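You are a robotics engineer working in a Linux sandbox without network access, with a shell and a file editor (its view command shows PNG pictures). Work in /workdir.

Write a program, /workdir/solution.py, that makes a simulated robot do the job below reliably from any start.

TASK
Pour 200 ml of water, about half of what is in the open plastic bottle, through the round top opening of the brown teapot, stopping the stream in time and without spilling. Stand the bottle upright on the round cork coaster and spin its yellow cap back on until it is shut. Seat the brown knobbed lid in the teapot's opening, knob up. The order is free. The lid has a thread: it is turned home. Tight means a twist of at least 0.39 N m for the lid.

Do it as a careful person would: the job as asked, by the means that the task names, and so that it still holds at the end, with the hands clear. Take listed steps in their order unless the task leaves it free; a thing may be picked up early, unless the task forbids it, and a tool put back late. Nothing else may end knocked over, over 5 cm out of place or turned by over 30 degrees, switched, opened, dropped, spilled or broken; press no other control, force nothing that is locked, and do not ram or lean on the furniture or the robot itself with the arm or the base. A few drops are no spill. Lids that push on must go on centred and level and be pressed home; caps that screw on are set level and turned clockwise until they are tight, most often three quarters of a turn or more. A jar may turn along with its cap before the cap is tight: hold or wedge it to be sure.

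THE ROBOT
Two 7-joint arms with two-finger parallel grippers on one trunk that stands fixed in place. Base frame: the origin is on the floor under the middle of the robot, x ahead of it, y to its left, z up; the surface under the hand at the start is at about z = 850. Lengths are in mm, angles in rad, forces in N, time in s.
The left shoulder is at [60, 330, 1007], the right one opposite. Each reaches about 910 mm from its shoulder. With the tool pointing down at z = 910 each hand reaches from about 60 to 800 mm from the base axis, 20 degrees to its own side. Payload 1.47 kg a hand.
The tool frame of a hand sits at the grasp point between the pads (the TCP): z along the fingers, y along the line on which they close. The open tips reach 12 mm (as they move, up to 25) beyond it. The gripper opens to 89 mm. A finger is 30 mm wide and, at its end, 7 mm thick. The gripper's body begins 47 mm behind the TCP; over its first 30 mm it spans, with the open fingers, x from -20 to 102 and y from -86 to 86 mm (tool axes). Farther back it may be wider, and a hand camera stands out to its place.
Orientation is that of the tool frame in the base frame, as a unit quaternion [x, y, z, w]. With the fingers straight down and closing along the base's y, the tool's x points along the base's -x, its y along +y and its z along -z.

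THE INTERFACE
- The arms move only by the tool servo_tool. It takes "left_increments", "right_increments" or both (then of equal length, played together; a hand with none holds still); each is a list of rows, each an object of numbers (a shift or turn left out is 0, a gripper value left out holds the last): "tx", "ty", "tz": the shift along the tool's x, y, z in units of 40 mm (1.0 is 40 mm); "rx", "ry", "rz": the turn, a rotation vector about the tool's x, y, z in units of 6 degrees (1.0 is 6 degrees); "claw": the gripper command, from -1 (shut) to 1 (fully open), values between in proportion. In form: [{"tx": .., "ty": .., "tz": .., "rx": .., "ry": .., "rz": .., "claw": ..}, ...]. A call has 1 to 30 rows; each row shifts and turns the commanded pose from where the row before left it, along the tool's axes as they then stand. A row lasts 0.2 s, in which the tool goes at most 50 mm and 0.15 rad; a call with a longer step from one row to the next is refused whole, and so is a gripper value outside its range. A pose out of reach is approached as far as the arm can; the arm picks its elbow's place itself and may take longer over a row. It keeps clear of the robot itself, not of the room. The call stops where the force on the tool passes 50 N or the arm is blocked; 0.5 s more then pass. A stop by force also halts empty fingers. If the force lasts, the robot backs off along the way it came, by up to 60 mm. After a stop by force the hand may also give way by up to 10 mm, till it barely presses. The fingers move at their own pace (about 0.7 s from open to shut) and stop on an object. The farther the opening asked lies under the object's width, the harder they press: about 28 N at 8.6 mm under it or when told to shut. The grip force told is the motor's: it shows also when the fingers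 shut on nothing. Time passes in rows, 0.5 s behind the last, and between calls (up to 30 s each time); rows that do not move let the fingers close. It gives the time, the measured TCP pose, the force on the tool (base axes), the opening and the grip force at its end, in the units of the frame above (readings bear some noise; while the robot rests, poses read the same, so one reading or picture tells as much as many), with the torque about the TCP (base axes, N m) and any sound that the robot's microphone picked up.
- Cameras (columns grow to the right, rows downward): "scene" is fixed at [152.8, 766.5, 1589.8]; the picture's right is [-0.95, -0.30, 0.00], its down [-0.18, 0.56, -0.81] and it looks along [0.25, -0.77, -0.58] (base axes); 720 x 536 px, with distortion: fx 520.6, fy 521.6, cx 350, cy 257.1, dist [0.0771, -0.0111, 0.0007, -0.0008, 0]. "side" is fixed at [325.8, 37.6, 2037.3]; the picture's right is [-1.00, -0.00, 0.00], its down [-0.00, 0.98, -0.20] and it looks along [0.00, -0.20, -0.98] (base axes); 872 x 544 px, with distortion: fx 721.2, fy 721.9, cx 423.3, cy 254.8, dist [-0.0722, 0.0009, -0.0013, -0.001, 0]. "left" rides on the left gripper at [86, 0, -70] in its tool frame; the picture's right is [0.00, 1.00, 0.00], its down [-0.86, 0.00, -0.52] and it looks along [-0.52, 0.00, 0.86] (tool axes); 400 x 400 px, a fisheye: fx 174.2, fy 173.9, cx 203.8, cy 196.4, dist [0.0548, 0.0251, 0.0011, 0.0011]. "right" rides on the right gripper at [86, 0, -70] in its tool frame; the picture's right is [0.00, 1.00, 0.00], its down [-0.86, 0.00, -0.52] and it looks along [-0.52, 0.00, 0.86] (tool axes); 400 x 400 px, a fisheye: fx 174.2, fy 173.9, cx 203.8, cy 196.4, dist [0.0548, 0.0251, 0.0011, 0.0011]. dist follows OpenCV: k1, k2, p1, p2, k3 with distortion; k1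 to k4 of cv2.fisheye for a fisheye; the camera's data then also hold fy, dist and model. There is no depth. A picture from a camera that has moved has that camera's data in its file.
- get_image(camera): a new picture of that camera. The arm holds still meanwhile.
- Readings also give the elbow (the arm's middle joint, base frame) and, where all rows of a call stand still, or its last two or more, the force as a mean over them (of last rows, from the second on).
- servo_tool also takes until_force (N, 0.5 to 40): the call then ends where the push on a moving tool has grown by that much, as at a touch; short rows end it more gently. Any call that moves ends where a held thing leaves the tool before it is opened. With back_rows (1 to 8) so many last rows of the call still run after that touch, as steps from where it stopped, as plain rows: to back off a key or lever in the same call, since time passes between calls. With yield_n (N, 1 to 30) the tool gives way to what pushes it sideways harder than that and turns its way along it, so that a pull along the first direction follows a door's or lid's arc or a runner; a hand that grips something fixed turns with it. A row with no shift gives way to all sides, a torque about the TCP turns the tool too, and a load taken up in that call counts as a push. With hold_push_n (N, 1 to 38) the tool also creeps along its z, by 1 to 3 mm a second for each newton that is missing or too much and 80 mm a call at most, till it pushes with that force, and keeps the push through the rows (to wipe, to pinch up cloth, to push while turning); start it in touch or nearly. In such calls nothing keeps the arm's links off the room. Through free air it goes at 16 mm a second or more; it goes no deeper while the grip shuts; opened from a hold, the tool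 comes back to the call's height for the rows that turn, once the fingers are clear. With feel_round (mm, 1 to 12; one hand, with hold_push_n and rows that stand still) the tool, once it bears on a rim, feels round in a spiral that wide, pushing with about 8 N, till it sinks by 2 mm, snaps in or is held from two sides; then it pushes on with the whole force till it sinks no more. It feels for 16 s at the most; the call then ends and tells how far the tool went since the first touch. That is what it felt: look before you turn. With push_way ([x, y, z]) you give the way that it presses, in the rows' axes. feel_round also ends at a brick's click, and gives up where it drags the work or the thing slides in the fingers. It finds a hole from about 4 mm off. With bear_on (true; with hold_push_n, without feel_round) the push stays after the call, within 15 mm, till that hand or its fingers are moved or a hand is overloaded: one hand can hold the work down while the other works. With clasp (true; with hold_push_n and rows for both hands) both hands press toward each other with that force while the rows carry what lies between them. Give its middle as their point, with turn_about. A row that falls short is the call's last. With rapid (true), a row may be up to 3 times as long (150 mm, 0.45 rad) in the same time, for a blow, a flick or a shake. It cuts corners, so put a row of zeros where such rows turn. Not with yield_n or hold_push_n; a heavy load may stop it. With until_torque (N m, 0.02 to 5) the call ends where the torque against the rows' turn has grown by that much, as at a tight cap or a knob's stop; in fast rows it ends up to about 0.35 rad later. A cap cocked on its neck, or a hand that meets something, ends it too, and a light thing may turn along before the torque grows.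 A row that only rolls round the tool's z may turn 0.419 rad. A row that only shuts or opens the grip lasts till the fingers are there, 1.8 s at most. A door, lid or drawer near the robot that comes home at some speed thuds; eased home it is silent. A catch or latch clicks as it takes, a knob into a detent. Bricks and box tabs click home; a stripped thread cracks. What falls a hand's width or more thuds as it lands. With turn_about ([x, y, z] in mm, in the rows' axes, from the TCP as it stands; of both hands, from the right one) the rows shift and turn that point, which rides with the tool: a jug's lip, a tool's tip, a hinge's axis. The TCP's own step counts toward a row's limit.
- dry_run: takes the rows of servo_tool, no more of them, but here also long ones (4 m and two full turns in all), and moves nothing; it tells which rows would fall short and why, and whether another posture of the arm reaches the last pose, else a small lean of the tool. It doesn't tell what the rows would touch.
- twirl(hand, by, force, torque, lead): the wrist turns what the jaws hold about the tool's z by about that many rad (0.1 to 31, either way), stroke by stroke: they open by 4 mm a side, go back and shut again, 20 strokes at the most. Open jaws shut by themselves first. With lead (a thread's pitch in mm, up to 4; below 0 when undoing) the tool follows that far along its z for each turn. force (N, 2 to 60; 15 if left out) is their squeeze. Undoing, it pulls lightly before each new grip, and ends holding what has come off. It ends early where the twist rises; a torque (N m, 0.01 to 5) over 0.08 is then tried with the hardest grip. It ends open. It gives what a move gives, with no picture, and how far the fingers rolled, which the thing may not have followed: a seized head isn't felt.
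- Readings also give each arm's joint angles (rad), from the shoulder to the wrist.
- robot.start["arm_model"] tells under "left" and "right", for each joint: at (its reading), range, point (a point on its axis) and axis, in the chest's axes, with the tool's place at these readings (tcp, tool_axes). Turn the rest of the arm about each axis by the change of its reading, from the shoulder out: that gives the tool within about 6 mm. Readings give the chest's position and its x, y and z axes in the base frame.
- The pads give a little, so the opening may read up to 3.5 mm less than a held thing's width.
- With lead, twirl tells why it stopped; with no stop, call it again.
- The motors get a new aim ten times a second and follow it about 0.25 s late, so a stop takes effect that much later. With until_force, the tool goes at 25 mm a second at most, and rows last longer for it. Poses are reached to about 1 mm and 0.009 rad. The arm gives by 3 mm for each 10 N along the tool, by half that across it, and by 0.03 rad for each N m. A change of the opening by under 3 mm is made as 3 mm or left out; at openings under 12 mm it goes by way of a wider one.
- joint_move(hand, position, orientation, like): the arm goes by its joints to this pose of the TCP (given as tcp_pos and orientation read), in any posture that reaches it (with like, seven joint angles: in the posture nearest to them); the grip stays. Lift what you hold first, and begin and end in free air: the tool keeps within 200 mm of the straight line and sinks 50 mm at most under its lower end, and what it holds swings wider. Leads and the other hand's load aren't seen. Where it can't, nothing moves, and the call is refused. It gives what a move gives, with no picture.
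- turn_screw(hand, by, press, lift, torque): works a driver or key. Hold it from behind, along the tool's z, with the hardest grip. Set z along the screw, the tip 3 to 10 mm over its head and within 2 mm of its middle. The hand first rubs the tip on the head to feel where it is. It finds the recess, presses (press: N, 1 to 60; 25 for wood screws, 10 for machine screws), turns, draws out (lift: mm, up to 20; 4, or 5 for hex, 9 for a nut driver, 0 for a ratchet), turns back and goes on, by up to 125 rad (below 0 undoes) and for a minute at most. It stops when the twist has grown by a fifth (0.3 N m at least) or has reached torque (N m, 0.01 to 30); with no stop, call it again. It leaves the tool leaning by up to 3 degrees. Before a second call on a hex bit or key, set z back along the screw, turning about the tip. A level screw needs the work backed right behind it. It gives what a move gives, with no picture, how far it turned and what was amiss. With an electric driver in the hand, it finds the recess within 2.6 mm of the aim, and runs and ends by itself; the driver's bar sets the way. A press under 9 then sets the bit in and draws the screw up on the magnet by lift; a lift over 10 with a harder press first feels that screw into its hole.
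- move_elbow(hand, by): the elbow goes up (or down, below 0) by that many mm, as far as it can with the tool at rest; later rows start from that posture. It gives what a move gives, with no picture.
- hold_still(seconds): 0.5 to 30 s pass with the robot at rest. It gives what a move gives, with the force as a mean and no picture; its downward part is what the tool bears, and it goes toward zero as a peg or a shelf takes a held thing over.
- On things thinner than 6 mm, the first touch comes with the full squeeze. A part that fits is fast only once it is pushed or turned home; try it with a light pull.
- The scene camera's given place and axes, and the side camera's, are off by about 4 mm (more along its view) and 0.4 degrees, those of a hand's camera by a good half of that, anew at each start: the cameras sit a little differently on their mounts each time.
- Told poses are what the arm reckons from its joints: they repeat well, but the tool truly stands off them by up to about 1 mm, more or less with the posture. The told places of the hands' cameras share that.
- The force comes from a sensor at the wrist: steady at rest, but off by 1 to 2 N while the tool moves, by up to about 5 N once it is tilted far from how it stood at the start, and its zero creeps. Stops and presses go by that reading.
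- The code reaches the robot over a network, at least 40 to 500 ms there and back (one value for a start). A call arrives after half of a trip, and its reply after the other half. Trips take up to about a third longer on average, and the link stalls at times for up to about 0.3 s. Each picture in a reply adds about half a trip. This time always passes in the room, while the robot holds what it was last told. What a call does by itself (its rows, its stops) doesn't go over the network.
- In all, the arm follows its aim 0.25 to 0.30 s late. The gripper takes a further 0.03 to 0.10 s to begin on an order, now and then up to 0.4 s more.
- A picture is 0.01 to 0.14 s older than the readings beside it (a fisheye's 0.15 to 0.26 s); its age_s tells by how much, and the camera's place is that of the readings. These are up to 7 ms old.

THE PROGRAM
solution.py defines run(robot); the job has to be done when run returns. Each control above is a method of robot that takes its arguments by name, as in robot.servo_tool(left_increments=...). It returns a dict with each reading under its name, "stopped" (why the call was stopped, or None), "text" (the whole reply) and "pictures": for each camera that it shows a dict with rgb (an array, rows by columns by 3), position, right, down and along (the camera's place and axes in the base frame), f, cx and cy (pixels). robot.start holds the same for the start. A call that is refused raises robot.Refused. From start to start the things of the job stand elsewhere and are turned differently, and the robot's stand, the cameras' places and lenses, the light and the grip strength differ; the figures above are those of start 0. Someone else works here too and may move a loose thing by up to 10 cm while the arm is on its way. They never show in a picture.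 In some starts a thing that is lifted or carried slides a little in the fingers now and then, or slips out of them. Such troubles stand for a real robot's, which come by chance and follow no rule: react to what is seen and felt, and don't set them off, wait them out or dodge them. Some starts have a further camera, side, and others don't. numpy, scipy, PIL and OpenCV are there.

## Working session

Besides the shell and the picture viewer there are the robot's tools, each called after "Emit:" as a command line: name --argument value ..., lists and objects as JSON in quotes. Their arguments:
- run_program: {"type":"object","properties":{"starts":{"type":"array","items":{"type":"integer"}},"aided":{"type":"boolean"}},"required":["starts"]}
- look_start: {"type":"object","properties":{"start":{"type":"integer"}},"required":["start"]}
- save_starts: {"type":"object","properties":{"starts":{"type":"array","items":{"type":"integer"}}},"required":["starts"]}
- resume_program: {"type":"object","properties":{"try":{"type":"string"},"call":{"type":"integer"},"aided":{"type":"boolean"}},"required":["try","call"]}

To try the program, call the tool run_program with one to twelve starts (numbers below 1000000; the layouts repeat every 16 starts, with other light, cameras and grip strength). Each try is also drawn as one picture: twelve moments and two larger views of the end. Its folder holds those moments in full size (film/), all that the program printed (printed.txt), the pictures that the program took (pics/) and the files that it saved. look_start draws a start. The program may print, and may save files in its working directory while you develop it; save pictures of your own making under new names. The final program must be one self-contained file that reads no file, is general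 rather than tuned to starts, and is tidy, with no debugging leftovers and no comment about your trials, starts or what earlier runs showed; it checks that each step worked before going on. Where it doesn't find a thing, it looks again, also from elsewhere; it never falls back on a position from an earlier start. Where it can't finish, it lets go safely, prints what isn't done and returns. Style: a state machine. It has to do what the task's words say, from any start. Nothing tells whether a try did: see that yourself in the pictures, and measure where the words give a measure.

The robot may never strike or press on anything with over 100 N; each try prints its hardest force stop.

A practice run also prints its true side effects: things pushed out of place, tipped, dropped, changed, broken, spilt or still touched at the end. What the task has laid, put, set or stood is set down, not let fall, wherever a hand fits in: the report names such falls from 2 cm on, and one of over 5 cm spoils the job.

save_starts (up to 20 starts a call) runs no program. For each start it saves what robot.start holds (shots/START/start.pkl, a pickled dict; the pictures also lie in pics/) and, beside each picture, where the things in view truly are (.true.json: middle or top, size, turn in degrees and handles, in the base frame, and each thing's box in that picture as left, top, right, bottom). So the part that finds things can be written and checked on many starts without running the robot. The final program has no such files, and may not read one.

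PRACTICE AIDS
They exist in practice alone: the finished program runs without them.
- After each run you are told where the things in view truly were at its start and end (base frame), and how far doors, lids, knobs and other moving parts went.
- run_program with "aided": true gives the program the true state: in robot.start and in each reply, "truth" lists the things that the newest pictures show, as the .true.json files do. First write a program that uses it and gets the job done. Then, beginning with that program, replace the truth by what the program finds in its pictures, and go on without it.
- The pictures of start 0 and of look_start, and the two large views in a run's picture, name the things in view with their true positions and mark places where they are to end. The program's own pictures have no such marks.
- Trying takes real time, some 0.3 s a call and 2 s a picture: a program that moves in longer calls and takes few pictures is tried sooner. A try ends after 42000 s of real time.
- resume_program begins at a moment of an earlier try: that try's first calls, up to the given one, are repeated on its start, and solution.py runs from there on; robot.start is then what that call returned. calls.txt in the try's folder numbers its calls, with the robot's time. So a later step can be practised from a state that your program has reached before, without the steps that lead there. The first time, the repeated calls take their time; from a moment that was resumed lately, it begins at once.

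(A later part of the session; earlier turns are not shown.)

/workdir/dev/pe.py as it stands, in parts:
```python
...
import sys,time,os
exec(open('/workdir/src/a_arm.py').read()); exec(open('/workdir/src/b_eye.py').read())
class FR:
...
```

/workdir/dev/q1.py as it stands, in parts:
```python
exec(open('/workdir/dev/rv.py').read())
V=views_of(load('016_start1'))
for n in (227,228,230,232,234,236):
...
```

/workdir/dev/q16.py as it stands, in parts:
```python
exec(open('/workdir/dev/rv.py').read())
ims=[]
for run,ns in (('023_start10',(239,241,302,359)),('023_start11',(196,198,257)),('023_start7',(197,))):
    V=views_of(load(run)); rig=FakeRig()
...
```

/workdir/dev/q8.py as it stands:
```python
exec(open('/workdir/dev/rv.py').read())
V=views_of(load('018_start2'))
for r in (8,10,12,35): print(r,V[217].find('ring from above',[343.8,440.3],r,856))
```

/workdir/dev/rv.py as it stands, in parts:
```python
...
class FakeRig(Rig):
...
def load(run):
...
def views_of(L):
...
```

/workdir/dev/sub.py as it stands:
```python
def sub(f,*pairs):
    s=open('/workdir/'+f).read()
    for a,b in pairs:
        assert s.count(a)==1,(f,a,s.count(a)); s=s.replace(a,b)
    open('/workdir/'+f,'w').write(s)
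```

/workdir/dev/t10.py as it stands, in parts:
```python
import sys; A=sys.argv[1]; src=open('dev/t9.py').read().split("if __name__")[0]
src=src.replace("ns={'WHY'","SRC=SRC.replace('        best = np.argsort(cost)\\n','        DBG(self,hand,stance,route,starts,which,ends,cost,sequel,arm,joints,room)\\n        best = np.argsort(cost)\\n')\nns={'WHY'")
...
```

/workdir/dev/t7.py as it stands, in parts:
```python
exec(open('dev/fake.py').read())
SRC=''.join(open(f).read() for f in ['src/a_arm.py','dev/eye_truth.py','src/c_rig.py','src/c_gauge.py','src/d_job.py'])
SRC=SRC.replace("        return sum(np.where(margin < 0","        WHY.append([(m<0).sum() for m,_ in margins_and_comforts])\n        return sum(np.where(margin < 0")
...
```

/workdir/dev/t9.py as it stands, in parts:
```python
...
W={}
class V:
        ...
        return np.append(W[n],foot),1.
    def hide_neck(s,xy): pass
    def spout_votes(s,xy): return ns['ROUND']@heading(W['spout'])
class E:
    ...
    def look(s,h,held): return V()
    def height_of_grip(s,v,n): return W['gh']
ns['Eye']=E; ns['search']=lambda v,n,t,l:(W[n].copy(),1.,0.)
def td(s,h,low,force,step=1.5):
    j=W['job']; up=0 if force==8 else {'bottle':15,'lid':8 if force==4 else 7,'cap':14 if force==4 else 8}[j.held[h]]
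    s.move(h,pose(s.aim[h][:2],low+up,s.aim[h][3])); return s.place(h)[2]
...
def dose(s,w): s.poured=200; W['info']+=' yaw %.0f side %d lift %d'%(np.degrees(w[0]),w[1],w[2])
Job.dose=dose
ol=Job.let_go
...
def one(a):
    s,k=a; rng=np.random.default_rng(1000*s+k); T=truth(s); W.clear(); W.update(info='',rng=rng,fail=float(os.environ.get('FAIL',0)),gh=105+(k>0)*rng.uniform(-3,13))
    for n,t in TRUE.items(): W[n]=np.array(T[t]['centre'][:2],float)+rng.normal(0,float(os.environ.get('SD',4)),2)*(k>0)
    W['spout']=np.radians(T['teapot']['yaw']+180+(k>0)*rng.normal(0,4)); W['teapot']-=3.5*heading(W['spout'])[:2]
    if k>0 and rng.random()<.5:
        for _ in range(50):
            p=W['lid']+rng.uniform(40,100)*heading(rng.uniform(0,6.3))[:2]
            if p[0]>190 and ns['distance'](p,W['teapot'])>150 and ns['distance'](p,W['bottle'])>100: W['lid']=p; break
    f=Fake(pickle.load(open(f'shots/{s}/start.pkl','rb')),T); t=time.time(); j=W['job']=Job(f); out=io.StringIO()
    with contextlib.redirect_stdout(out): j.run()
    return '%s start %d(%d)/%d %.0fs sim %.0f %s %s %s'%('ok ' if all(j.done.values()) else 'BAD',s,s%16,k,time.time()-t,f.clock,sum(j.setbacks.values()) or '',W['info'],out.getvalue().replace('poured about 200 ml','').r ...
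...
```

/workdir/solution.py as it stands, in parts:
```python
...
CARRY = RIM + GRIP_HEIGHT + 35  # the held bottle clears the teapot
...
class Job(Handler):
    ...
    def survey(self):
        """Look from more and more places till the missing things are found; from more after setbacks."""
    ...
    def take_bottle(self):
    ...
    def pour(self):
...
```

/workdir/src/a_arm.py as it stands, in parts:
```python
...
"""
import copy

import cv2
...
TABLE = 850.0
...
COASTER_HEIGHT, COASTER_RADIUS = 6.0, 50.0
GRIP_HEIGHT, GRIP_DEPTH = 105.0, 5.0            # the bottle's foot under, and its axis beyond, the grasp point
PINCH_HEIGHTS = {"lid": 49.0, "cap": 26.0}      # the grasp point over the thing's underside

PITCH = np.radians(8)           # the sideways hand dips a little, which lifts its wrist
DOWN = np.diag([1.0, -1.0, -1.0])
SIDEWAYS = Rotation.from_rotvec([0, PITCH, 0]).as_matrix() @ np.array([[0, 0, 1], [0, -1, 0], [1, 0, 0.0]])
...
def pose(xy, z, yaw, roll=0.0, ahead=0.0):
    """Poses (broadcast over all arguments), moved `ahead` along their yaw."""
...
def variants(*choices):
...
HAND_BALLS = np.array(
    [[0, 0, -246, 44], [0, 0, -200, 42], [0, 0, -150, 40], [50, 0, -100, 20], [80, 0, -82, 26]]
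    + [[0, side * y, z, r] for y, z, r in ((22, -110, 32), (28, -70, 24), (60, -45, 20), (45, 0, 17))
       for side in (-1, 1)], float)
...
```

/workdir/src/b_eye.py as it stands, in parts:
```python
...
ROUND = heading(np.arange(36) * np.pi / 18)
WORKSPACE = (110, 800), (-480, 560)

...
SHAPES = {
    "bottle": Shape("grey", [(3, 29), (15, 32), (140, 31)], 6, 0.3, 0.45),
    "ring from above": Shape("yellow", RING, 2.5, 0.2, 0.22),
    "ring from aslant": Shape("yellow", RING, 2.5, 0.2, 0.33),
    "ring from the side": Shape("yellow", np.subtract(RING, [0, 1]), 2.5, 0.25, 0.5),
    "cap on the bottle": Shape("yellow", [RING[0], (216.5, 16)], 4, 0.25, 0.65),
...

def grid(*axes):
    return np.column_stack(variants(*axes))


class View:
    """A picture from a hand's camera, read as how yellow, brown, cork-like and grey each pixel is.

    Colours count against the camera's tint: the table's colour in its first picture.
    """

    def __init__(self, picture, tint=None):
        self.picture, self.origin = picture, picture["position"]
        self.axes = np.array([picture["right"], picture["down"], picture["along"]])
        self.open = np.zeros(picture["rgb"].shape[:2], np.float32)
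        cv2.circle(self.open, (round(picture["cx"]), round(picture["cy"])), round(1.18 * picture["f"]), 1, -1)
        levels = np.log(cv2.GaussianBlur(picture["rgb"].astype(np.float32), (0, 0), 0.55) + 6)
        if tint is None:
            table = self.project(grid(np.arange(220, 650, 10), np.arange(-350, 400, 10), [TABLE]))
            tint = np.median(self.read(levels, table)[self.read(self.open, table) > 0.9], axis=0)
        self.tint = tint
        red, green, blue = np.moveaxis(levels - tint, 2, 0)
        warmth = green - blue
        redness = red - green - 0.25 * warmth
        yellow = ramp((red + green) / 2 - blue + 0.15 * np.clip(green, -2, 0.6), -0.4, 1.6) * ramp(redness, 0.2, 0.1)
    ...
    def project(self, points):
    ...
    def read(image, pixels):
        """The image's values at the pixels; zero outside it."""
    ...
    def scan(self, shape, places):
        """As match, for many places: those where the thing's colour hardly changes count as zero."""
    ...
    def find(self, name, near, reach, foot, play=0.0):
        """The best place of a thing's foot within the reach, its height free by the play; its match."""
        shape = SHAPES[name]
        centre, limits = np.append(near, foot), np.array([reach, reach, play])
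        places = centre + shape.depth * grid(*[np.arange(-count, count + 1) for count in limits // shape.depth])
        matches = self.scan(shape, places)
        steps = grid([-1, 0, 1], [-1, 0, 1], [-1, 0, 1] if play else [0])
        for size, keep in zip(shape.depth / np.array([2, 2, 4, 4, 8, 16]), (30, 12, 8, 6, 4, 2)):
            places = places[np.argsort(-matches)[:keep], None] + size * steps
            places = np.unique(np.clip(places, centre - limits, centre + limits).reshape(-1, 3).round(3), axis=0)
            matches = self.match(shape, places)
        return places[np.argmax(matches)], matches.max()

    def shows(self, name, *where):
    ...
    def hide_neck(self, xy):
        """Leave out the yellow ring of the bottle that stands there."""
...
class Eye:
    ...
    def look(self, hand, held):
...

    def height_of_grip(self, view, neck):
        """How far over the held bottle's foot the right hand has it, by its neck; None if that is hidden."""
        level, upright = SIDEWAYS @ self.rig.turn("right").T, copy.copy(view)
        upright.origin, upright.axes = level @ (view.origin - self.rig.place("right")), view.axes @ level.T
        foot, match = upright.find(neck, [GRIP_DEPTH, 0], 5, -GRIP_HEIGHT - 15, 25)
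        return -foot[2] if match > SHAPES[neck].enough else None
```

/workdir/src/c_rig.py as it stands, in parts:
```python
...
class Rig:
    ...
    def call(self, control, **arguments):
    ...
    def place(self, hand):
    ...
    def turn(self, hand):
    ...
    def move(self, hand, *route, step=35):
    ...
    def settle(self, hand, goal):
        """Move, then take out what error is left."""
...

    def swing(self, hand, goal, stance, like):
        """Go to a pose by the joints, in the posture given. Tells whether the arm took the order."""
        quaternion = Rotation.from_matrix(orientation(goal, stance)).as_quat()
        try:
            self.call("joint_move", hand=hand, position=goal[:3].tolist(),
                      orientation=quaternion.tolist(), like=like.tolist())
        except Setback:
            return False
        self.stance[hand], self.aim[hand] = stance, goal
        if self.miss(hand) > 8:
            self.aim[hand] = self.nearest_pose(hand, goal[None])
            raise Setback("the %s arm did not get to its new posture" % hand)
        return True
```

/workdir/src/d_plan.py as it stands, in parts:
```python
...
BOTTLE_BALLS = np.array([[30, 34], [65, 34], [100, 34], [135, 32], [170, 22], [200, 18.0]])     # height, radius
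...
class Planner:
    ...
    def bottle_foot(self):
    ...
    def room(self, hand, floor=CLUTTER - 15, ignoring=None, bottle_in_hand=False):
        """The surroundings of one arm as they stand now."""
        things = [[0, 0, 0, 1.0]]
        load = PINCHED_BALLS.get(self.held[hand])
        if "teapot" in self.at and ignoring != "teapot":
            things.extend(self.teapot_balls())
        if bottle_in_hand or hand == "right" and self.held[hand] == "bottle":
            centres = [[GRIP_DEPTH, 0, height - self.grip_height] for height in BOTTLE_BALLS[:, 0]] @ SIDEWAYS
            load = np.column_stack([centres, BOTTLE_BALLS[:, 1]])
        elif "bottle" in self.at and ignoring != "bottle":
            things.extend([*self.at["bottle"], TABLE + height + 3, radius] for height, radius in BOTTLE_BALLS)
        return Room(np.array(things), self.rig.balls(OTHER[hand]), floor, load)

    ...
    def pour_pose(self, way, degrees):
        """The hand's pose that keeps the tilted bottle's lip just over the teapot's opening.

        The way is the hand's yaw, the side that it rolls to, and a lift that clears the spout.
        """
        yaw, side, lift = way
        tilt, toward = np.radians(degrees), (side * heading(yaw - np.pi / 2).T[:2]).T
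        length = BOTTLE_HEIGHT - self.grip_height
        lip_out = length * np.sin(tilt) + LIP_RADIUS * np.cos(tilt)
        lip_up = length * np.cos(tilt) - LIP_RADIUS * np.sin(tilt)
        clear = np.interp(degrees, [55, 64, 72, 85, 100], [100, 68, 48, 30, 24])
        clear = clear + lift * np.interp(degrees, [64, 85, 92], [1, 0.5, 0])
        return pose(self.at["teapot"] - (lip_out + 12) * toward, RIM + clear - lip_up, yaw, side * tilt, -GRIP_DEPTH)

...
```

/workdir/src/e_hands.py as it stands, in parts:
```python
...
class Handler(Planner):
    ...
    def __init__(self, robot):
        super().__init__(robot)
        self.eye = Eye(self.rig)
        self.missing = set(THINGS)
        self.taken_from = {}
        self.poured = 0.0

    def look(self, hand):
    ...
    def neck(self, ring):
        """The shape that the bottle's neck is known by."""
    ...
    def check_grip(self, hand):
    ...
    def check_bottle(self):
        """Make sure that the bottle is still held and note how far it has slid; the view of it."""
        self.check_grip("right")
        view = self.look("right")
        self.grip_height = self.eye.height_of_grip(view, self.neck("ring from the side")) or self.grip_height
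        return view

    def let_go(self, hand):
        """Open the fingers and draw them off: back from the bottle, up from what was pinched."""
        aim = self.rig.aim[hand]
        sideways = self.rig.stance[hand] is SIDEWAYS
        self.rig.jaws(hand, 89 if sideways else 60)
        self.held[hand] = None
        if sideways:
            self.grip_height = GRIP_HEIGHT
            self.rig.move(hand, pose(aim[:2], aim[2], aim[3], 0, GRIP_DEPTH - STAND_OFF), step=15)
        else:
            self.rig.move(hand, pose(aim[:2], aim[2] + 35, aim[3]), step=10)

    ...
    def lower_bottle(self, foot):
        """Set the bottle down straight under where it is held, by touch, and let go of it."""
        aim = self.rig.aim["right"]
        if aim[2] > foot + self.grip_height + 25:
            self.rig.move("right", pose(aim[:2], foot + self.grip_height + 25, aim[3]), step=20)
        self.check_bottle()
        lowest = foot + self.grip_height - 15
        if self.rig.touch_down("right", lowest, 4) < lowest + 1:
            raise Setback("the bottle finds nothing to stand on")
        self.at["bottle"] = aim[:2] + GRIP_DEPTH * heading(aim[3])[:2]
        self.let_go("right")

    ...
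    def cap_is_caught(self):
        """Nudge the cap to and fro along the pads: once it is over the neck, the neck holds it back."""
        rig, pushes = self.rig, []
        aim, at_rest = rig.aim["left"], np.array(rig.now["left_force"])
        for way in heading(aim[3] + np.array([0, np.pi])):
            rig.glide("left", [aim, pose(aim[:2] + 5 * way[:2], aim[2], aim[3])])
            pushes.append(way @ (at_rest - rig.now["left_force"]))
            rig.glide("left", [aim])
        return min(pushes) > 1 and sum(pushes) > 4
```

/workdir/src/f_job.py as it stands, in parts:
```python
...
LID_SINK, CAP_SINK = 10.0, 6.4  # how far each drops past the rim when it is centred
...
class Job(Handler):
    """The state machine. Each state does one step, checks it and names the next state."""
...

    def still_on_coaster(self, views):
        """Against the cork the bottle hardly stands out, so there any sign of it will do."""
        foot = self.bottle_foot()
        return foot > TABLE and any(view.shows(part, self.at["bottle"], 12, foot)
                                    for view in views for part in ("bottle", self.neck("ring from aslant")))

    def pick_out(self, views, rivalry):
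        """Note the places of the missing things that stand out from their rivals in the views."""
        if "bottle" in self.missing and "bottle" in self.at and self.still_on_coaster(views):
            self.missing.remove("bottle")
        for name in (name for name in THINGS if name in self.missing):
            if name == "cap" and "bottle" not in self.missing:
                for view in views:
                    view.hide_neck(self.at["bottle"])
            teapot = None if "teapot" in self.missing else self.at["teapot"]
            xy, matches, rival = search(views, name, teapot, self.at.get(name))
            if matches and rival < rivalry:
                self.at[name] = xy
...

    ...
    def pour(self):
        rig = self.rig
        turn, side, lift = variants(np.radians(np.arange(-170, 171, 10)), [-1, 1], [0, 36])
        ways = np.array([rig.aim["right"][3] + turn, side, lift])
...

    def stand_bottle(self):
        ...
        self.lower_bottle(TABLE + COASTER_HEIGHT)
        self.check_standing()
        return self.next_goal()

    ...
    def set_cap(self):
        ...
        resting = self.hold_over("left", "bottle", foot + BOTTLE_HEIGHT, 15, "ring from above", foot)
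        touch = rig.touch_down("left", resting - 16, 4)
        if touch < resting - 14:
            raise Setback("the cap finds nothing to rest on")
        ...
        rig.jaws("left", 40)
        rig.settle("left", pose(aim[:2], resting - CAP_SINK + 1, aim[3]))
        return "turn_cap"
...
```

View /workdir/v/a.png

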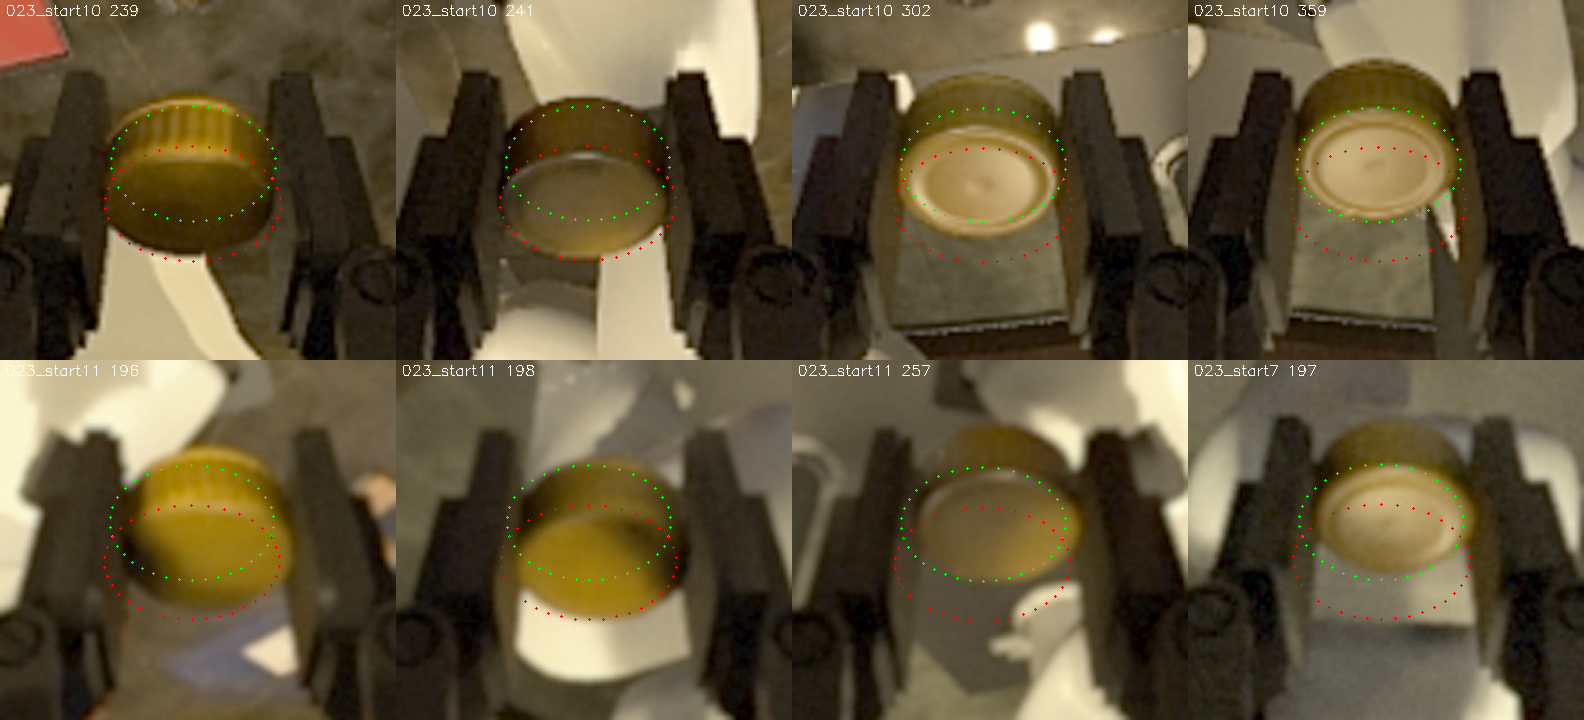

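```bash
cd /workdir && cp -r src src_v3a && cat > /tmp/e1.py <<'E'
exec(open('/workdir/dev/sub.py').read())
sub('src/a_arm.py',
("GRIP_HEIGHT, GRIP_DEPTH = 105.0, 5.0 ","GRIP_HEIGHT, GRIP_DEPTH = 111.0, 5.0 "),
("PITCH = np.radians(8)           #","PITCH = np.radians(12)          #"),
("[0, 0, -150, 40], [50","[0, 0, -150, 45], [50"),
("((22, -110, 32), (28","((10, -115, 46), (28"))
sub('src/b_eye.py',
('''def grid(*axes):
    return np.column_stack(variants(*axes))
''','''def grid(*axes):
    return np.column_stack(variants(*axes))


def peak(rough, exact, centre, limits, step):
    """Where within the limits round the centre a score is highest, and how high: a grid, then refined."""
    places = centre + step * grid(*[np.arange(-count, count + 1) for count in limits // step])
    scores = rough(places)
    nudges = step * grid(*[[-1, 0, 1] if limit else [0] for limit in limits])
    for fineness, keep in zip((2, 2, 4, 4, 8, 16), (30, 12, 8, 6, 4, 2)):
        places = places[np.argsort(-scores)[:keep], None] + nudges / fineness
        places = np.unique(np.clip(places, centre - limits, centre + limits).reshape(-1, 3).round(3), axis=0)
        scores = exact(places)
    return places[np.argmax(scores)], scores.max()


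def ring_probes():
    """Fours of points, from inside to outside, across the edges of the ring as it is seen from close behind."""
    near_side, ends = ROUND[12:25], grid([-3.6], [-14.6, 14.6], [200.3, 201.7])
    edges = np.vstack([15 * near_side + [0, 0, 199.5], 13.5 * near_side + [0, 0, 202.5], ends])
    outward = np.vstack([0 * near_side - [0, 0, 1], 0 * near_side + [0, 0, 1], ends * [0, 0.1, 0]])
    return (edges[:, None] + outward[:, None] * [[-1], [-0.4], [0.4], [1]]).reshape(-1, 3)
'''),
('''        centre, limits = np.append(near, foot), np.array([reach, reach, play])
        places = centre + shape.depth * grid(*[np.arange(-count, count + 1) for count in limits // shape.depth])
        matches = self.scan(shape, places)
        steps = grid([-1, 0, 1], [-1, 0, 1], [-1, 0, 1] if play else [0])
        for size, keep in zip(shape.depth / np.array([2, 2, 4, 4, 8, 16]), (30, 12, 8, 6, 4, 2)):
            places = places[np.argsort(-matches)[:keep], None] + size * steps
            places = np.unique(np.clip(places, centre - limits, centre + limits).reshape(-1, 3).round(3), axis=0)
            matches = self.match(shape, places)
        return places[np.argmax(matches)], matches.max()
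''','''        return peak(partial(self.scan, shape), partial(self.match, shape),
                    np.append(near, foot), np.array([reach, reach, play]), shape.depth)
'''),
('''    def height_of_grip(self, view, neck):
        """How far over the held bottle's foot the right hand has it, by its neck; None if that is hidden."""
        level, upright = SIDEWAYS @ self.rig.turn("right").T, copy.copy(view)
        upright.origin, upright.axes = level @ (view.origin - self.rig.place("right")), view.axes @ level.T
        foot, match = upright.find(neck, [GRIP_DEPTH, 0], 5, -GRIP_HEIGHT - 15, 25)
        return -foot[2] if match > SHAPES[neck].enough else None
''','''    def hold_on_bottle(self, view):
        """By its ring, how far the bottle has slid down and how it leans from the palm; NaN if unseen."""
        level, probes = self.rig.turn("right") @ SIDEWAYS.T, ring_probes() + [GRIP_DEPTH, 0, -GRIP_HEIGHT]

        def match(holds):
            aside, slide, lean = holds.T[..., None]
            turns = level @ Rotation.from_rotvec(lean * [0, 1, 0]).as_matrix()
            points = (probes + (aside * [0, 1, 0] - slide * [0, 0, 1])[:, None]) @ turns.transpose(0, 2, 1)
            yellow = view.read(view.colours["yellow"], view.project(self.rig.place("right") + points))
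            contrast = yellow.reshape(len(holds), -1, 4) @ [1, 1, -1, -1] / 2
            return np.mean(contrast / np.hypot(contrast, 0.6), axis=1)

        hold, best = peak(match, match, np.array([0, 14, 0]), np.array([4, 24, 0.36]), np.array([2, 1, 0.05]))
        return hold[1:] if best > 0.22 else np.full(2, np.nan)
'''))
sub('src/a_arm.py',("import copy\n","from functools import partial\n"))
sub('src/c_rig.py',
('''    def swing(self, hand''','''    def adopt(self, hand, stance):
        """Turn about the grasp point into a slightly different stance."""
        twist = Rotation.from_matrix(self.stance[hand].T @ stance).as_rotvec() / np.radians(6) / 8
        self.call("servo_tool", **{hand + "_increments": [dict(zip(("rx", "ry", "rz"), twist.tolist()))] * 8})
        self.stance[hand] = stance

    def swing(self, hand'''))
sub('src/d_plan.py',
("        self.grip_height = GRIP_HEIGHT\n","        self.grip_height, self.lean = GRIP_HEIGHT, 0.0\n"),
('''            centres = [[GRIP_DEPTH, 0, height - self.grip_height] for height in BOTTLE_BALLS[:, 0]] @ SIDEWAYS
''','''            stance = SIDEWAYS if bottle_in_hand else self.rig.stance[hand]
            centres = [[GRIP_DEPTH, 0, height - self.grip_height] for height in BOTTLE_BALLS[:, 0]] @ stance
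'''))
sub('src/e_hands.py',
("        self.taken_from = {}\n","        self.taken_from = {}\n        self.first_hold = np.zeros(2)\n"),
('''        """Make sure that the bottle is still held and note how far it has slid; the view of it."""
        self.check_grip("right")
        view = self.look("right")
        self.grip_height = self.eye.height_of_grip(view, self.neck("ring from the side")) or self.grip_height
        return view
''','''        """Make sure that the bottle is still held, and make up for how it has slid; the view of it."""
        self.check_grip("right")
        view = self.look("right")
        slide, lean = self.eye.hold_on_bottle(view) - self.first_hold
        if slide > 3 and not self.done["cap"]:
            self.grip_height = GRIP_HEIGHT + slide
            if abs(lean - self.lean) > np.radians(6):
                self.lean = np.clip(lean, -1.3 * PITCH, PITCH)
                self.rig.adopt("right", Rotation.from_rotvec([0, -self.lean, 0]).as_matrix() @ SIDEWAYS)
        return view
'''),
("        sideways = self.rig.stance[hand] is SIDEWAYS\n","        sideways = self.rig.stance[hand] is not DOWN\n"),
("            self.grip_height = GRIP_HEIGHT\n","            self.grip_height, self.lean = GRIP_HEIGHT, 0.0\n"),
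('''        aim, at_rest = rig.aim["left"], np.array(rig.now["left_force"])
''','''        aim, at_rest = rig.aim["left"] + [0, 0, 1.5, 0, 0], np.array(rig.now["left_force"])
'''))
sub('src/f_job.py',
('''        aim = self.rig.aim["right"]
        self.rig.move("right", pose(aim[:2], aim[2] + 12''','''        self.first_hold = np.nan_to_num(self.eye.hold_on_bottle(self.look("right")))
        aim = self.rig.aim["right"]
        self.rig.move("right", pose(aim[:2], aim[2] + 12'''),
('''resting - 16, 4)
        if touch < resting - 14:''','''resting - 23, 4)
        if touch < resting - 21:'''),
('''        rig.settle("left", pose(aim[:2], resting - CAP_SINK + 1, aim[3]))''','''        rig.settle("left", pose((aim[:2] + self.at["bottle"]) / 2, resting - CAP_SINK + 1, aim[3]))'''))
E
python3 /tmp/e1.py && cat > dev/q17.py <<'E'
exec(open('/workdir/dev/rv.py').read())
# re-finding the bottle on the coaster in survey views after it was stood
for run,xy in (('023_start10',None),('023_start11',(195,233)),('018_start7',(194,342)),('018_start2',None),('016_start1',None)):
    L=load(run); V=views_of(L)
    n0=[e['n'] for e in L if 'check_standing' in e['who']][0]
    print(run,open('runs/%s/printed.txt'%run).read()[:700])
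    for n,v in V.items():
        if n>n0 and 'survey' in v.who:
            e=[e for e in L if e['n']<n and e['who'].endswith('lower_bottle/let_go/jaws')][-1]; r=FakeRig(); r.now=e['now']; at=(r.place('right')+5*r.turn('right')[:,2])[:2]
            print('  ',n,v.hand,at.round(),'dist %.0f'%np.linalg.norm(v.origin-[*at,1000]),*['| %s %.2f'%((p[:2]-at).round(),m) for part in('bottle','ring from aslant') for p,m in [v.find(part,at,32,856)]])
E
OMP_NUM_THREADS=1 python3 dev/q17.py
```

```text
023_start10 stand_bottle: the bottle is not where it was
take_bottle: the bottle is not where it was
set_cap: the cap finds nothing to rest on
set_cap: the cap finds nothing to rest on
poured about 201 ml
at {'teapot': [535.0, -192.0], 'bottle': [336.0, 155.0], 'lid': [339.0, -184.0], 'coaster': [339.0, 152.0], 'cap': [273.0, -52.0]} spout 0 rolled [6.999, 3.997] t 632

   126 left [339. 153.] dist 571 | [-22.   7.] 0.43 | [32. 12.] 0.16
   127 right [339. 153.] dist 317 | [-10.  -2.] 0.29 | [-15.   7.] 0.46
   128 left [339. 153.] dist 571 | [-20.  21.] 0.48 | [25. 14.] 0.18
   130 right [339. 153.] dist 450 | [-18.  10.] 0.31 | [-22.   8.] 0.42
   132 right [339. 153.] dist 889 | [-22.  15.] 0.46 | [-32. -32.] 0.00
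   134 left [339. 153.] dist 387 | [-22.  -0.] 0.24 | [-19.  12.] 0.32
   139 left [339. 153.] dist 624 | [-22.   6.] 0.44 | [-27.  18.] 0.49
   140 right [339. 153.] dist 497 | [-18.   4.] 0.47 | [-22.   5.] 0.49
   141 left [339. 153.] dist 624 | [-21.   4.] 0.45 | [-26.  18.] 0.47
   143 right [339. 153.] dist 478 | [-18.  16.] 0.53 | [-21.   6.] 0.40
   264 left [336. 151.] dist 319 | [3. 7.] 0.33 | [1. 4.] 0.60
   265 right [336. 151.] dist 842 | [ 5. 23.] 0.46 | [-32. -32.] 0.00
   267 left [336. 151.] dist 586 | [-4. -2.] 0.42 | [-11.  10.] 0.36
   324 left [338. 151.] dist 368 | [-5.  1.] 0.36 | [-7.  1.] 0.49
   325 right [338. 151.] dist 843 | [ 2. 23.] 0.44 | [-32. -32.] 0.00
   327 left [338. 151.] dist 586 | [-2. -7.] 0.45 | [-10.   7.] 0.35
023_start11 set_cap: the cap finds nothing to rest on
poured about 201 ml
at {'teapot': [424.0, -151.0], 'bottle': [195.0, 234.0], 'lid': [213.0, -156.0], 'coaster': [199.0, 231.0], 'cap': [270.0, -2.0]} spout 280 rolled [6.999, 4.241] t 450

   221 left [196. 230.] dist 383 | [3. 9.] 0.32 | [2. 3.] 0.59
   222 right [196. 230.] dist 907 | [ 3. -7.] 0.34 | [-32. -32.] 0.00
   224 left [196. 230.] dist 524 | [-3. -7.] 0.35 | [ 1. 10.] 0.49
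018_start7   STOP 27 MAIN/take_bottle/move stopped in row 5 (right hand): the held thing left the tool; the commanded pose is now the measured one
take_bottle: stopped in row 5 (right hand): the held thing left the tool; the commanded pose is now the measured one
take_lid: the lid is not where it was
  HEARD 255 MAIN/turn_cap/work thud
poured about 200 ml
at {'teapot': [470.0, -184.0], 'bottle': [197.0, 341.0], 'lid': [234.0, -117.0], 'coaster': [202.0, 336.0], 'cap': [279.0, -51.0]} spout 70 rolled [9.425, 7.313] t 469

   170 left [203. 336.] dist 444 | [-8. -0.] 0.22 | [-10.  12.] 0.30
   171 right [203. 336.] dist 527 | [-2. -3.] 0.65 | [ -8. -10.] 0.59
   172 left [203. 336.] dist 444 | [-8. -0.] 0.25 | [-9. 13.] 0.36
018_start2 take_lid: the lid is not where it was
  STOP 172 MAIN/seat_lid/work the force on the tool passed its limit at 59 N (the readings are from after the stop); the commanded pose is now the measured one
set_cap: the cap does not find the neck
poured about 205 ml
at {'teapot': [425.0, -189.0], 'bottle': [345.0, 440.0], 'lid': [206.0, -103.0], 'coaster': [344.0, 435.0], 'cap': [273.0, 0.0]} spout 190 rolled [0.349, 4.398] t 477

   141 left [345. 435.] dist 396 | [  5. -23.] 0.13 | [2. 7.] 0.30
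   142 right [345. 435.] dist 537 | [ 3. 12.] 0.33 | [-32. -32.] 0.00
   143 left [345. 435.] dist 396 | [ -9. -32.] 0.14 | [1. 7.] 0.30
   243 left [346. 436.] dist 513 | [-1.  4.] 0.69 | [-32. -31.] 0.04
   244 right [346. 436.] dist 1106 | [-32. -32.] 0.00 | [-32. -32.] 0.00
   246 left [346. 436.] dist 396 | [-12. -32.] 0.14 | [0. 8.] 0.26
016_start1 set_cap: the cap does not find the neck
survey: the bottle is not to be found
poured about 209 ml
NOT DONE: the cap screwed onto the bottle
at {'teapot': [512.0, -203.0], 'bottle': [234.0, 340.0], 'lid': [254.0, -291.0], 'coaster': [234.0, 338.0], 'cap': [279.0, -51.0]} spout 0 rolled [9.425] t 404

   227 left [234. 339.] dist 543 | [0. 5.] 0.70 | [-32. -32.] 0.00
   228 right [234. 339.] dist 1050 | [-30.  28.] 0.00 | [-32. -32.] 0.00
   230 left [234. 339.] dist 447 | [-3.  8.] 0.26 | [1. 8.] 0.29
   232 right [234. 339.] dist 569 | [6. 5.] 0.12 | [-32. -32.] 0.00
   234 right [234. 339.] dist 1004 | [-17. -12.] 0.06 | [-32. -32.] 0.00
   236 left [234. 339.] dist 372 | [32. 32.] 0.09 | [-3. -1.] 0.39
```

```bash
cd /workdir && grep search runs/023_start10/fits.txt; cat dev/fake.py
```

```text
4 search 3 views teapot [538.3, -198.7] 1.0 0.2
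4 search 3 views bottle [198.7, 224.4] 1.0 0.45
4 search 3 views lid [336.3, -186.4] 1.0 0.49
4 search 3 views coaster [339.2, 152.4] 1.0 0.32
4 search 3 views cap [277.1, -56.0] 1.0 0.29
128 search 3 views bottle [107.3, 376.0] 1.0 0.94
130 search 4 views bottle [105.8, -175.9] 1.0 0.96
132 search 5 views bottle [105.8, -175.9] 1.0 0.9
134 search 6 views bottle [106.1, -175.2] 1.0 0.88
134 search 6 views bottle [106.1, -175.2] 1.0 0.88
143 search 4 views bottle [320.9, 164.0] 1.0 0.54
# offline stand-in for the robot: kinematics only, to try the planning on many layouts
import pickle, sys, time, numpy as np
exec(open('/workdir/dev/cam0.py').read())
def make(ns):
    Rot=ns['Rotation']
    class Fake:
        class Refused(Exception): pass
        def __init__(s,start,T):
            s.start=dict(start); s.arms={h:ns['Arm'](start,h) for h in ('left','right')}; s.q={h:s.arms[h].at.copy() for h in s.arms}
            s.truth=T; s.gap={'left':89,'right':89}; s.clock=0; s.tag=''; s.job=None; s.trace=[]
        def rep(s):
            o=dict(stopped=None,clock=s.clock,text='')
            for h,a in s.arms.items():
                p,R,_,_=a.forward(s.q[h]); o[h+'_tcp_pos']=p[0].tolist(); o[h+'_orientation']=Rot.from_matrix(R[0]).as_quat().tolist()
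                o[h+'_joint angles']=s.q[h].tolist(); o[h+'_finger_gap']=s.gap[h]; o[h+'_mean force']=[0,0,0]; o[h+'_force']=[0,0,0]; o[h+'_moment']=[0,0,0]
            return o
        def servo_tool(s,**kw):
            for h,a in s.arms.items():
                if h+'_increments' not in kw: continue
                p,R,_,_=a.forward(s.q[h]); p=p[0]; R=R[0]
                for r in kw[h+'_increments']:
                    t=40*np.array([r.get(k,0) for k in ('tx','ty','tz')]); w=np.radians(6)*np.array([r.get(k,0) for k in ('rx','ry','rz')])
                    assert np.linalg.norm(t)<=50 and np.linalg.norm(w)<=.15,(t,w)
                    p=p+R@t; R=R@Rot.from_rotvec(w).as_matrix(); s.clock+=.2
                    s.q[h]=a.solve(s.q[h][None],p[None],R[None],4)[0][0]
                    if 'claw' in r:
                        s.gap[h]=(r['claw']+1)*44.5
                        if s.gap[h]<54: s.gap[h]=57 if abs(R[2,2])<.5 else (20 if h=='right' else 31)
            s.clock+=.5
            return s.rep()
        def joint_move(s,hand,position,orientation,like):
            s.trace.append((hand,np.round(like,1))); s.q[hand]=np.array(like); s.clock+=3; return s.rep()
        def __getattr__(s,n): return lambda **kw: s.rep()
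    return Fake
```

```bash
cd /workdir && cat > /tmp/e2.py <<'E'
exec(open('/workdir/dev/sub.py').read())
sub('src/b_eye.py',("WORKSPACE = (110, 800)","WORKSPACE = (135, 800)"))
sub('src/f_job.py',
('''    def still_on_coaster(self, views):
        """Against the cork the bottle hardly stands out, so there any sign of it will do."""
        foot = self.bottle_foot()
        return foot > TABLE and any(view.shows(part, self.at["bottle"], 12, foot)
                                    for view in views for part in ("bottle", self.neck("ring from aslant")))
''','''    def seek_on_coaster(self, views):
        """Against the cork the bottle hardly stands out, so there any sign of it will do."""
        fits = [(part, *view.find(part, self.at["bottle"], 32, self.bottle_foot()))
                for view in views for part in ("bottle", self.neck("ring from aslant"))]
        signs = [place[:2] for part, place, match in fits if match > SHAPES[part].enough]
        if signs:
            self.at["bottle"] = np.median(signs, axis=0)
            self.missing.remove("bottle")
'''),
('''"bottle" in self.at and self.still_on_coaster(views):
            self.missing.remove("bottle")
''','''"bottle" in self.at and self.bottle_foot() > TABLE:
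            self.seek_on_coaster(views)
'''))
sub('dev/t9.py',
("    def height_of_grip(s,v,n): return W['gh']","    def hold_on_bottle(s,v): return np.array([W['gh'],W['lean']])*(W['job'].rig.place('right')[2]>1000)"),
("gh=105+(k>0)*rng.uniform(-3,13)","gh=(k>0)*rng.uniform(-3,16),lean=(k>0)*rng.uniform(-.22,.12)"),
("    def hide_neck(s,xy): pass","    def hide_neck(s,xy): pass\n    def shows(s,*a): return True"),
("'cap':14 if","'cap':17 if"),
("Job.dose=dose","Job.dose=dose; Job.cap_is_caught=lambda s:True"))
E
python3 /tmp/e2.py && OMP_NUM_THREADS=1 timeout 570 python3 dev/t9.py "[(s,k) for k in (0,1) for s in range(100,116)]" | cut -c1-220
```

```text
ok  start 100(4)/0 8s sim 167   yaw 70 side 1 lift 0  | 
ok  start 101(5)/0 8s sim 170   yaw 70 side 1 lift 0  | 
ok  start 102(6)/0 8s sim 175   yaw 25 side 1 lift 0  | 
ok  start 103(7)/0 8s sim 168   yaw 85 side 1 lift 0  | 
ok  start 104(8)/0 9s sim 168   yaw 95 side 1 lift 0  | 
ok  start 105(9)/0 8s sim 165   yaw 90 side 1 lift 0  | 
ok  start 106(10)/0 8s sim 169   yaw 120 side 1 lift 0  | 
ok  start 107(11)/0 8s sim 165   yaw 90 side 1 lift 0  | 
ok  start 108(12)/0 8s sim 174   yaw 0 side -1 lift 0  | 
ok  start 109(13)/0 9s sim 165   yaw 30 side 1 lift 0  | 
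ok  start 110(14)/0 8s sim 169   yaw 85 side 1 lift 0  | 
ok  start 111(15)/0 9s sim 169   yaw 30 side 1 lift 0  | 
ok  start 112(0)/0 8s sim 167   yaw 105 side 1 lift 36  | 
ok  start 113(1)/0 9s sim 169   yaw 125 side 1 lift 0  | 
ok  start 114(2)/0 8s sim 170   yaw 130 side 1 lift 0  | 
ok  start 115(3)/0 9s sim 169   yaw 90 side 1 lift 0  | 
ok  start 100(4)/1 8s sim 166   yaw 60 side 1 lift 0  | 
ok  start 101(5)/1 8s sim 171   yaw 30 side 1 lift 36  | 
ok  start 102(6)/1 8s sim 175   yaw 25 side 1 lift 0  | 
ok  start 103(7)/1 8s sim 169   yaw 95 side 1 lift 0  | 
ok  start 104(8)/1 9s sim 168   yaw 85 side 1 lift 36  | 
ok  start 105(9)/1 8s sim 165   yaw 70 side 1 lift 0  | 
ok  start 106(10)/1 8s sim 172   yaw 110 side 1 lift 36  | 
ok  start 107(11)/1 8s sim 166   yaw 70 side 1 lift 36  | 
ok  start 108(12)/1 8s sim 170   yaw 0 side -1 lift 0  | 
ok  start 109(13)/1 9s sim 166   yaw 30 side 1 lift 0  | 
ok  start 110(14)/1 8s sim 171   yaw 90 side 1 lift 0  | 
ok  start 111(15)/1 8s sim 168   yaw 30 side 1 lift 36  | 
BAD start 112(0)/1 16s sim 334 5 
      other aim [2.60e+02 5.20e+02 1.29e+03 1.00e+00 0.00e+00] elbow [ -33.  369. 1291.   54.] coaster [373. 272.] teapot [ 624. -261.]
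      noway right pour/choose aim [ 292.1  -32.3 1115.     1.8    0. ] q [ 0.15 -0.59  0.11  2.5   1.24  1.47 -1.9 ] {'linkfloor': 5, 'wrist-things': 1, 'hand-things': 22, 'stand': 6, 'limits': 17, 'ease': 70}
      other aim [2.60e+02 5.20e+02 1.29e+03 1.00e+00 0.00e+00] elbow [ -33.  369. 1291.   54.] coaster [373. 272.] teapot [ 624. -261.]
      noway right pour/choose aim [ 292.1  -32.3 1115.     1.8    0. ] q [ 0.15 -0.59  0.11  2.5   1.24  1.47 -1.9 ] {'linkfloor': 5, 'wrist-things': 1, 'hand-things': 22, 'stand': 6, 'limits': 17, 'ease': 70}
      other aim [2.60e+02 5.20e+02 1.29e+03 1.00e+00 0.00e+00] elbow [ -33.  369. 1291.   54.] coaster [373. 272.] teapot [ 624. -261.]
      noway right pour/choose aim [ 295.7  -28.7 1115.     2.9    0. ] q [ 0.49  0.21 -0.06  1.65  0.79  2.18 -2.31] {'hand-things': 17, 'own2': 22, 'limits': 27, 'ease': 72}
      other aim [2.60e+02 5.20e+02 1.29e+03 1.00e+00 0.00e+00] elbow [ -33.  369. 1291.   54.] coaster [373. 272.] teapot [ 624. -261.]
      noway right pour/choose aim [ 293.3  -31.8 1115.     2.1    0. ] q [ 0.14 -0.37  0.11  2.31  1.12  1.67 -2.03] {'linkfloor': 7, 'wrist-things': 1, 'hand-things': 20, 'stand': 2, 'own2': 4, 'limits': 16, 'ease': 77}
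      other aim [2.60e+02 5.20e+02 1.29e+03 1.00e+00 0.00e+00] elbow [ -33.  369. 1291.   54.] coaster [373. 272.] teapot [ 624. -261.]
      noway right pour/choose aim [ 295.7  -28.7 1115.     2.9    0. ] q [ 0.08  0.22  0.4   1.66  0.74  2.12 -2.26] {'linkfloor': 3, 'wrist-things': 1, 'hand-things': 22, 'own2': 18, 'limits': 20, 'ease': 63} pour: the 
ok  start 113(1)/1 8s sim 168   yaw 115 side 1 lift 0  | 
ok  start 114(2)/1 8s sim 169   yaw 130 side 1 lift 0  | 
ok  start 115(3)/1 9s sim 171   yaw 90 side 1 lift 0  | 
```

```bash
cd /workdir && cat > /tmp/e3.py <<'E'
exec(open('/workdir/dev/sub.py').read())
sub('src/d_plan.py',
("lift * np.interp(degrees, [64, 85, 92], [1, 0.5, 0])","lift * np.interp(degrees, [64, 85], [1, 0.55])"),
("[-1, 1], [0, 36])","[-1, 1], LIFTS)"),
("YAWS = ","LIFTS = 0, 20, 42               # the bottle may pour from so much higher where the spout is in the way\nYAWS = "))
sub('src/f_job.py',("[-1, 1], [0, 36])","[-1, 1], LIFTS)"))
sub('src/a_arm.py',("= 111.0, 5.0","= 109.0, 5.0"))
E
python3 /tmp/e3.py && OMP_NUM_THREADS=1 timeout 570 python3 dev/t9.py "[(s,k) for k in (0,1,2,3) for s in range(100,116)]" > /tmp/t9.txt; grep -v noway /tmp/t9.txt | grep -v 'other aim' | cut -c1-160 | grep -v 'lift 0  | $'; grep -c '^ok' /tmp/t9.txt
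```

```text
ok  start 102(6)/0 8s sim 174   yaw 25 side 1 lift 20  | 
ok  start 103(7)/0 9s sim 168   yaw 85 side 1 lift 20  | 
ok  start 108(12)/0 8s sim 169   yaw 0 side -1 lift 20  | 
ok  start 109(13)/0 10s sim 165   yaw 30 side 1 lift 20  | 
ok  start 111(15)/0 9s sim 169   yaw 30 side 1 lift 20  | 
ok  start 100(4)/1 8s sim 165   yaw 70 side 1 lift 20  | 
ok  start 101(5)/1 9s sim 171   yaw 70 side 1 lift 20  | 
ok  start 102(6)/1 8s sim 174   yaw 25 side 1 lift 20  | 
ok  start 103(7)/1 8s sim 168   yaw 95 side 1 lift 20  | 
ok  start 104(8)/1 10s sim 169   yaw 85 side 1 lift 20  | 
ok  start 106(10)/1 9s sim 172   yaw 110 side 1 lift 20  | 
ok  start 107(11)/1 8s sim 166   yaw 80 side 1 lift 20  | 
ok  start 108(12)/1 8s sim 169   yaw 0 side -1 lift 20  | 
ok  start 109(13)/1 9s sim 166   yaw 30 side 1 lift 20  | 
ok  start 111(15)/1 9s sim 168   yaw 30 side 1 lift 20  | 
ok  start 112(0)/1 8s sim 168   yaw 55 side 1 lift 42  | 
ok  start 113(1)/1 9s sim 168   yaw 115 side 1 lift 20  | 
ok  start 100(4)/2 8s sim 166   yaw 60 side 1 lift 20  | 
ok  start 101(5)/2 8s sim 171   yaw 70 side 1 lift 20  | 
ok  start 103(7)/2 9s sim 167   yaw 85 side 1 lift 20  | 
ok  start 105(9)/2 8s sim 164   yaw 90 side 1 lift 20  | 
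ok  start 106(10)/2 9s sim 172   yaw 115 side 1 lift 20  | 
ok  start 107(11)/2 8s sim 164   yaw 90 side 1 lift 20  | 
ok  start 108(12)/2 9s sim 170   yaw 0 side -1 lift 20  | 
ok  start 109(13)/2 9s sim 166   yaw 40 side 1 lift 42  | 
ok  start 110(14)/2 8s sim 168   yaw 85 side 1 lift 20  | 
ok  start 111(15)/2 9s sim 169   yaw 30 side 1 lift 20  | 
ok  start 112(0)/2 8s sim 168   yaw 105 side 1 lift 20  | 
ok  start 113(1)/2 9s sim 170   yaw 115 side 1 lift 20  | 
ok  start 101(5)/3 9s sim 170   yaw 90 side 1 lift 20  | 
ok  start 102(6)/3 9s sim 178   yaw 15 side 1 lift 20  | 
ok  start 103(7)/3 9s sim 169   yaw 85 side 1 lift 20  | 
ok  start 105(9)/3 8s sim 164   yaw 90 side 1 lift 20  | 
ok  start 106(10)/3 9s sim 170   yaw 115 side 1 lift 20  | 
ok  start 108(12)/3 9s sim 168   yaw 0 side -1 lift 20  | 
ok  start 109(13)/3 10s sim 167   yaw 40 side 1 lift 20  | 
ok  start 110(14)/3 9s sim 170   yaw 85 side 1 lift 20  | 
ok  start 111(15)/3 10s sim 167   yaw 30 side 1 lift 20  | 
ok  start 112(0)/3 9s sim 167   yaw 15 side 1 lift 20  | 
ok  start 113(1)/3 10s sim 168   yaw 115 side 1 lift 20  | 
64
```

```bash
cd /workdir && cat > dev/x8.py <<'E'
# calibration: the real dosing, but onto the table, so that the report gives the exact amount
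CARRY+=50
def MAIN(r):
    j=Job(r); j.survey(); fake=np.array([520.,-20])
    pp,cf=j.pour_pose,j.confirm
    j.pour_pose=lambda way,deg: pp(way,deg)+[*(fake-j.at['teapot']),70,0,0]
    j.confirm=lambda view,name,*a: j.at[name] if name=='teapot' else cf(view,name,*a)
    j.take_bottle(); j.pour()
    tilts=[np.degrees(np.arccos((Rotation.from_quat(e['now']['right_orientation']).as_matrix()@SIDEWAYS[2])[2])) for e in r.log if e['who'].endswith('tip')]
    print('estimate %.0f'%j.poured,'top tilt %.1f'%max(tilts),'grip %.0f lean %.0f'%(j.grip_height,np.degrees(j.lean)),'t %.0f'%r.last['clock'])
E
cat src/*.py dev/logwrap.py dev/x8.py > solution.py
```

```text
(no output)
```

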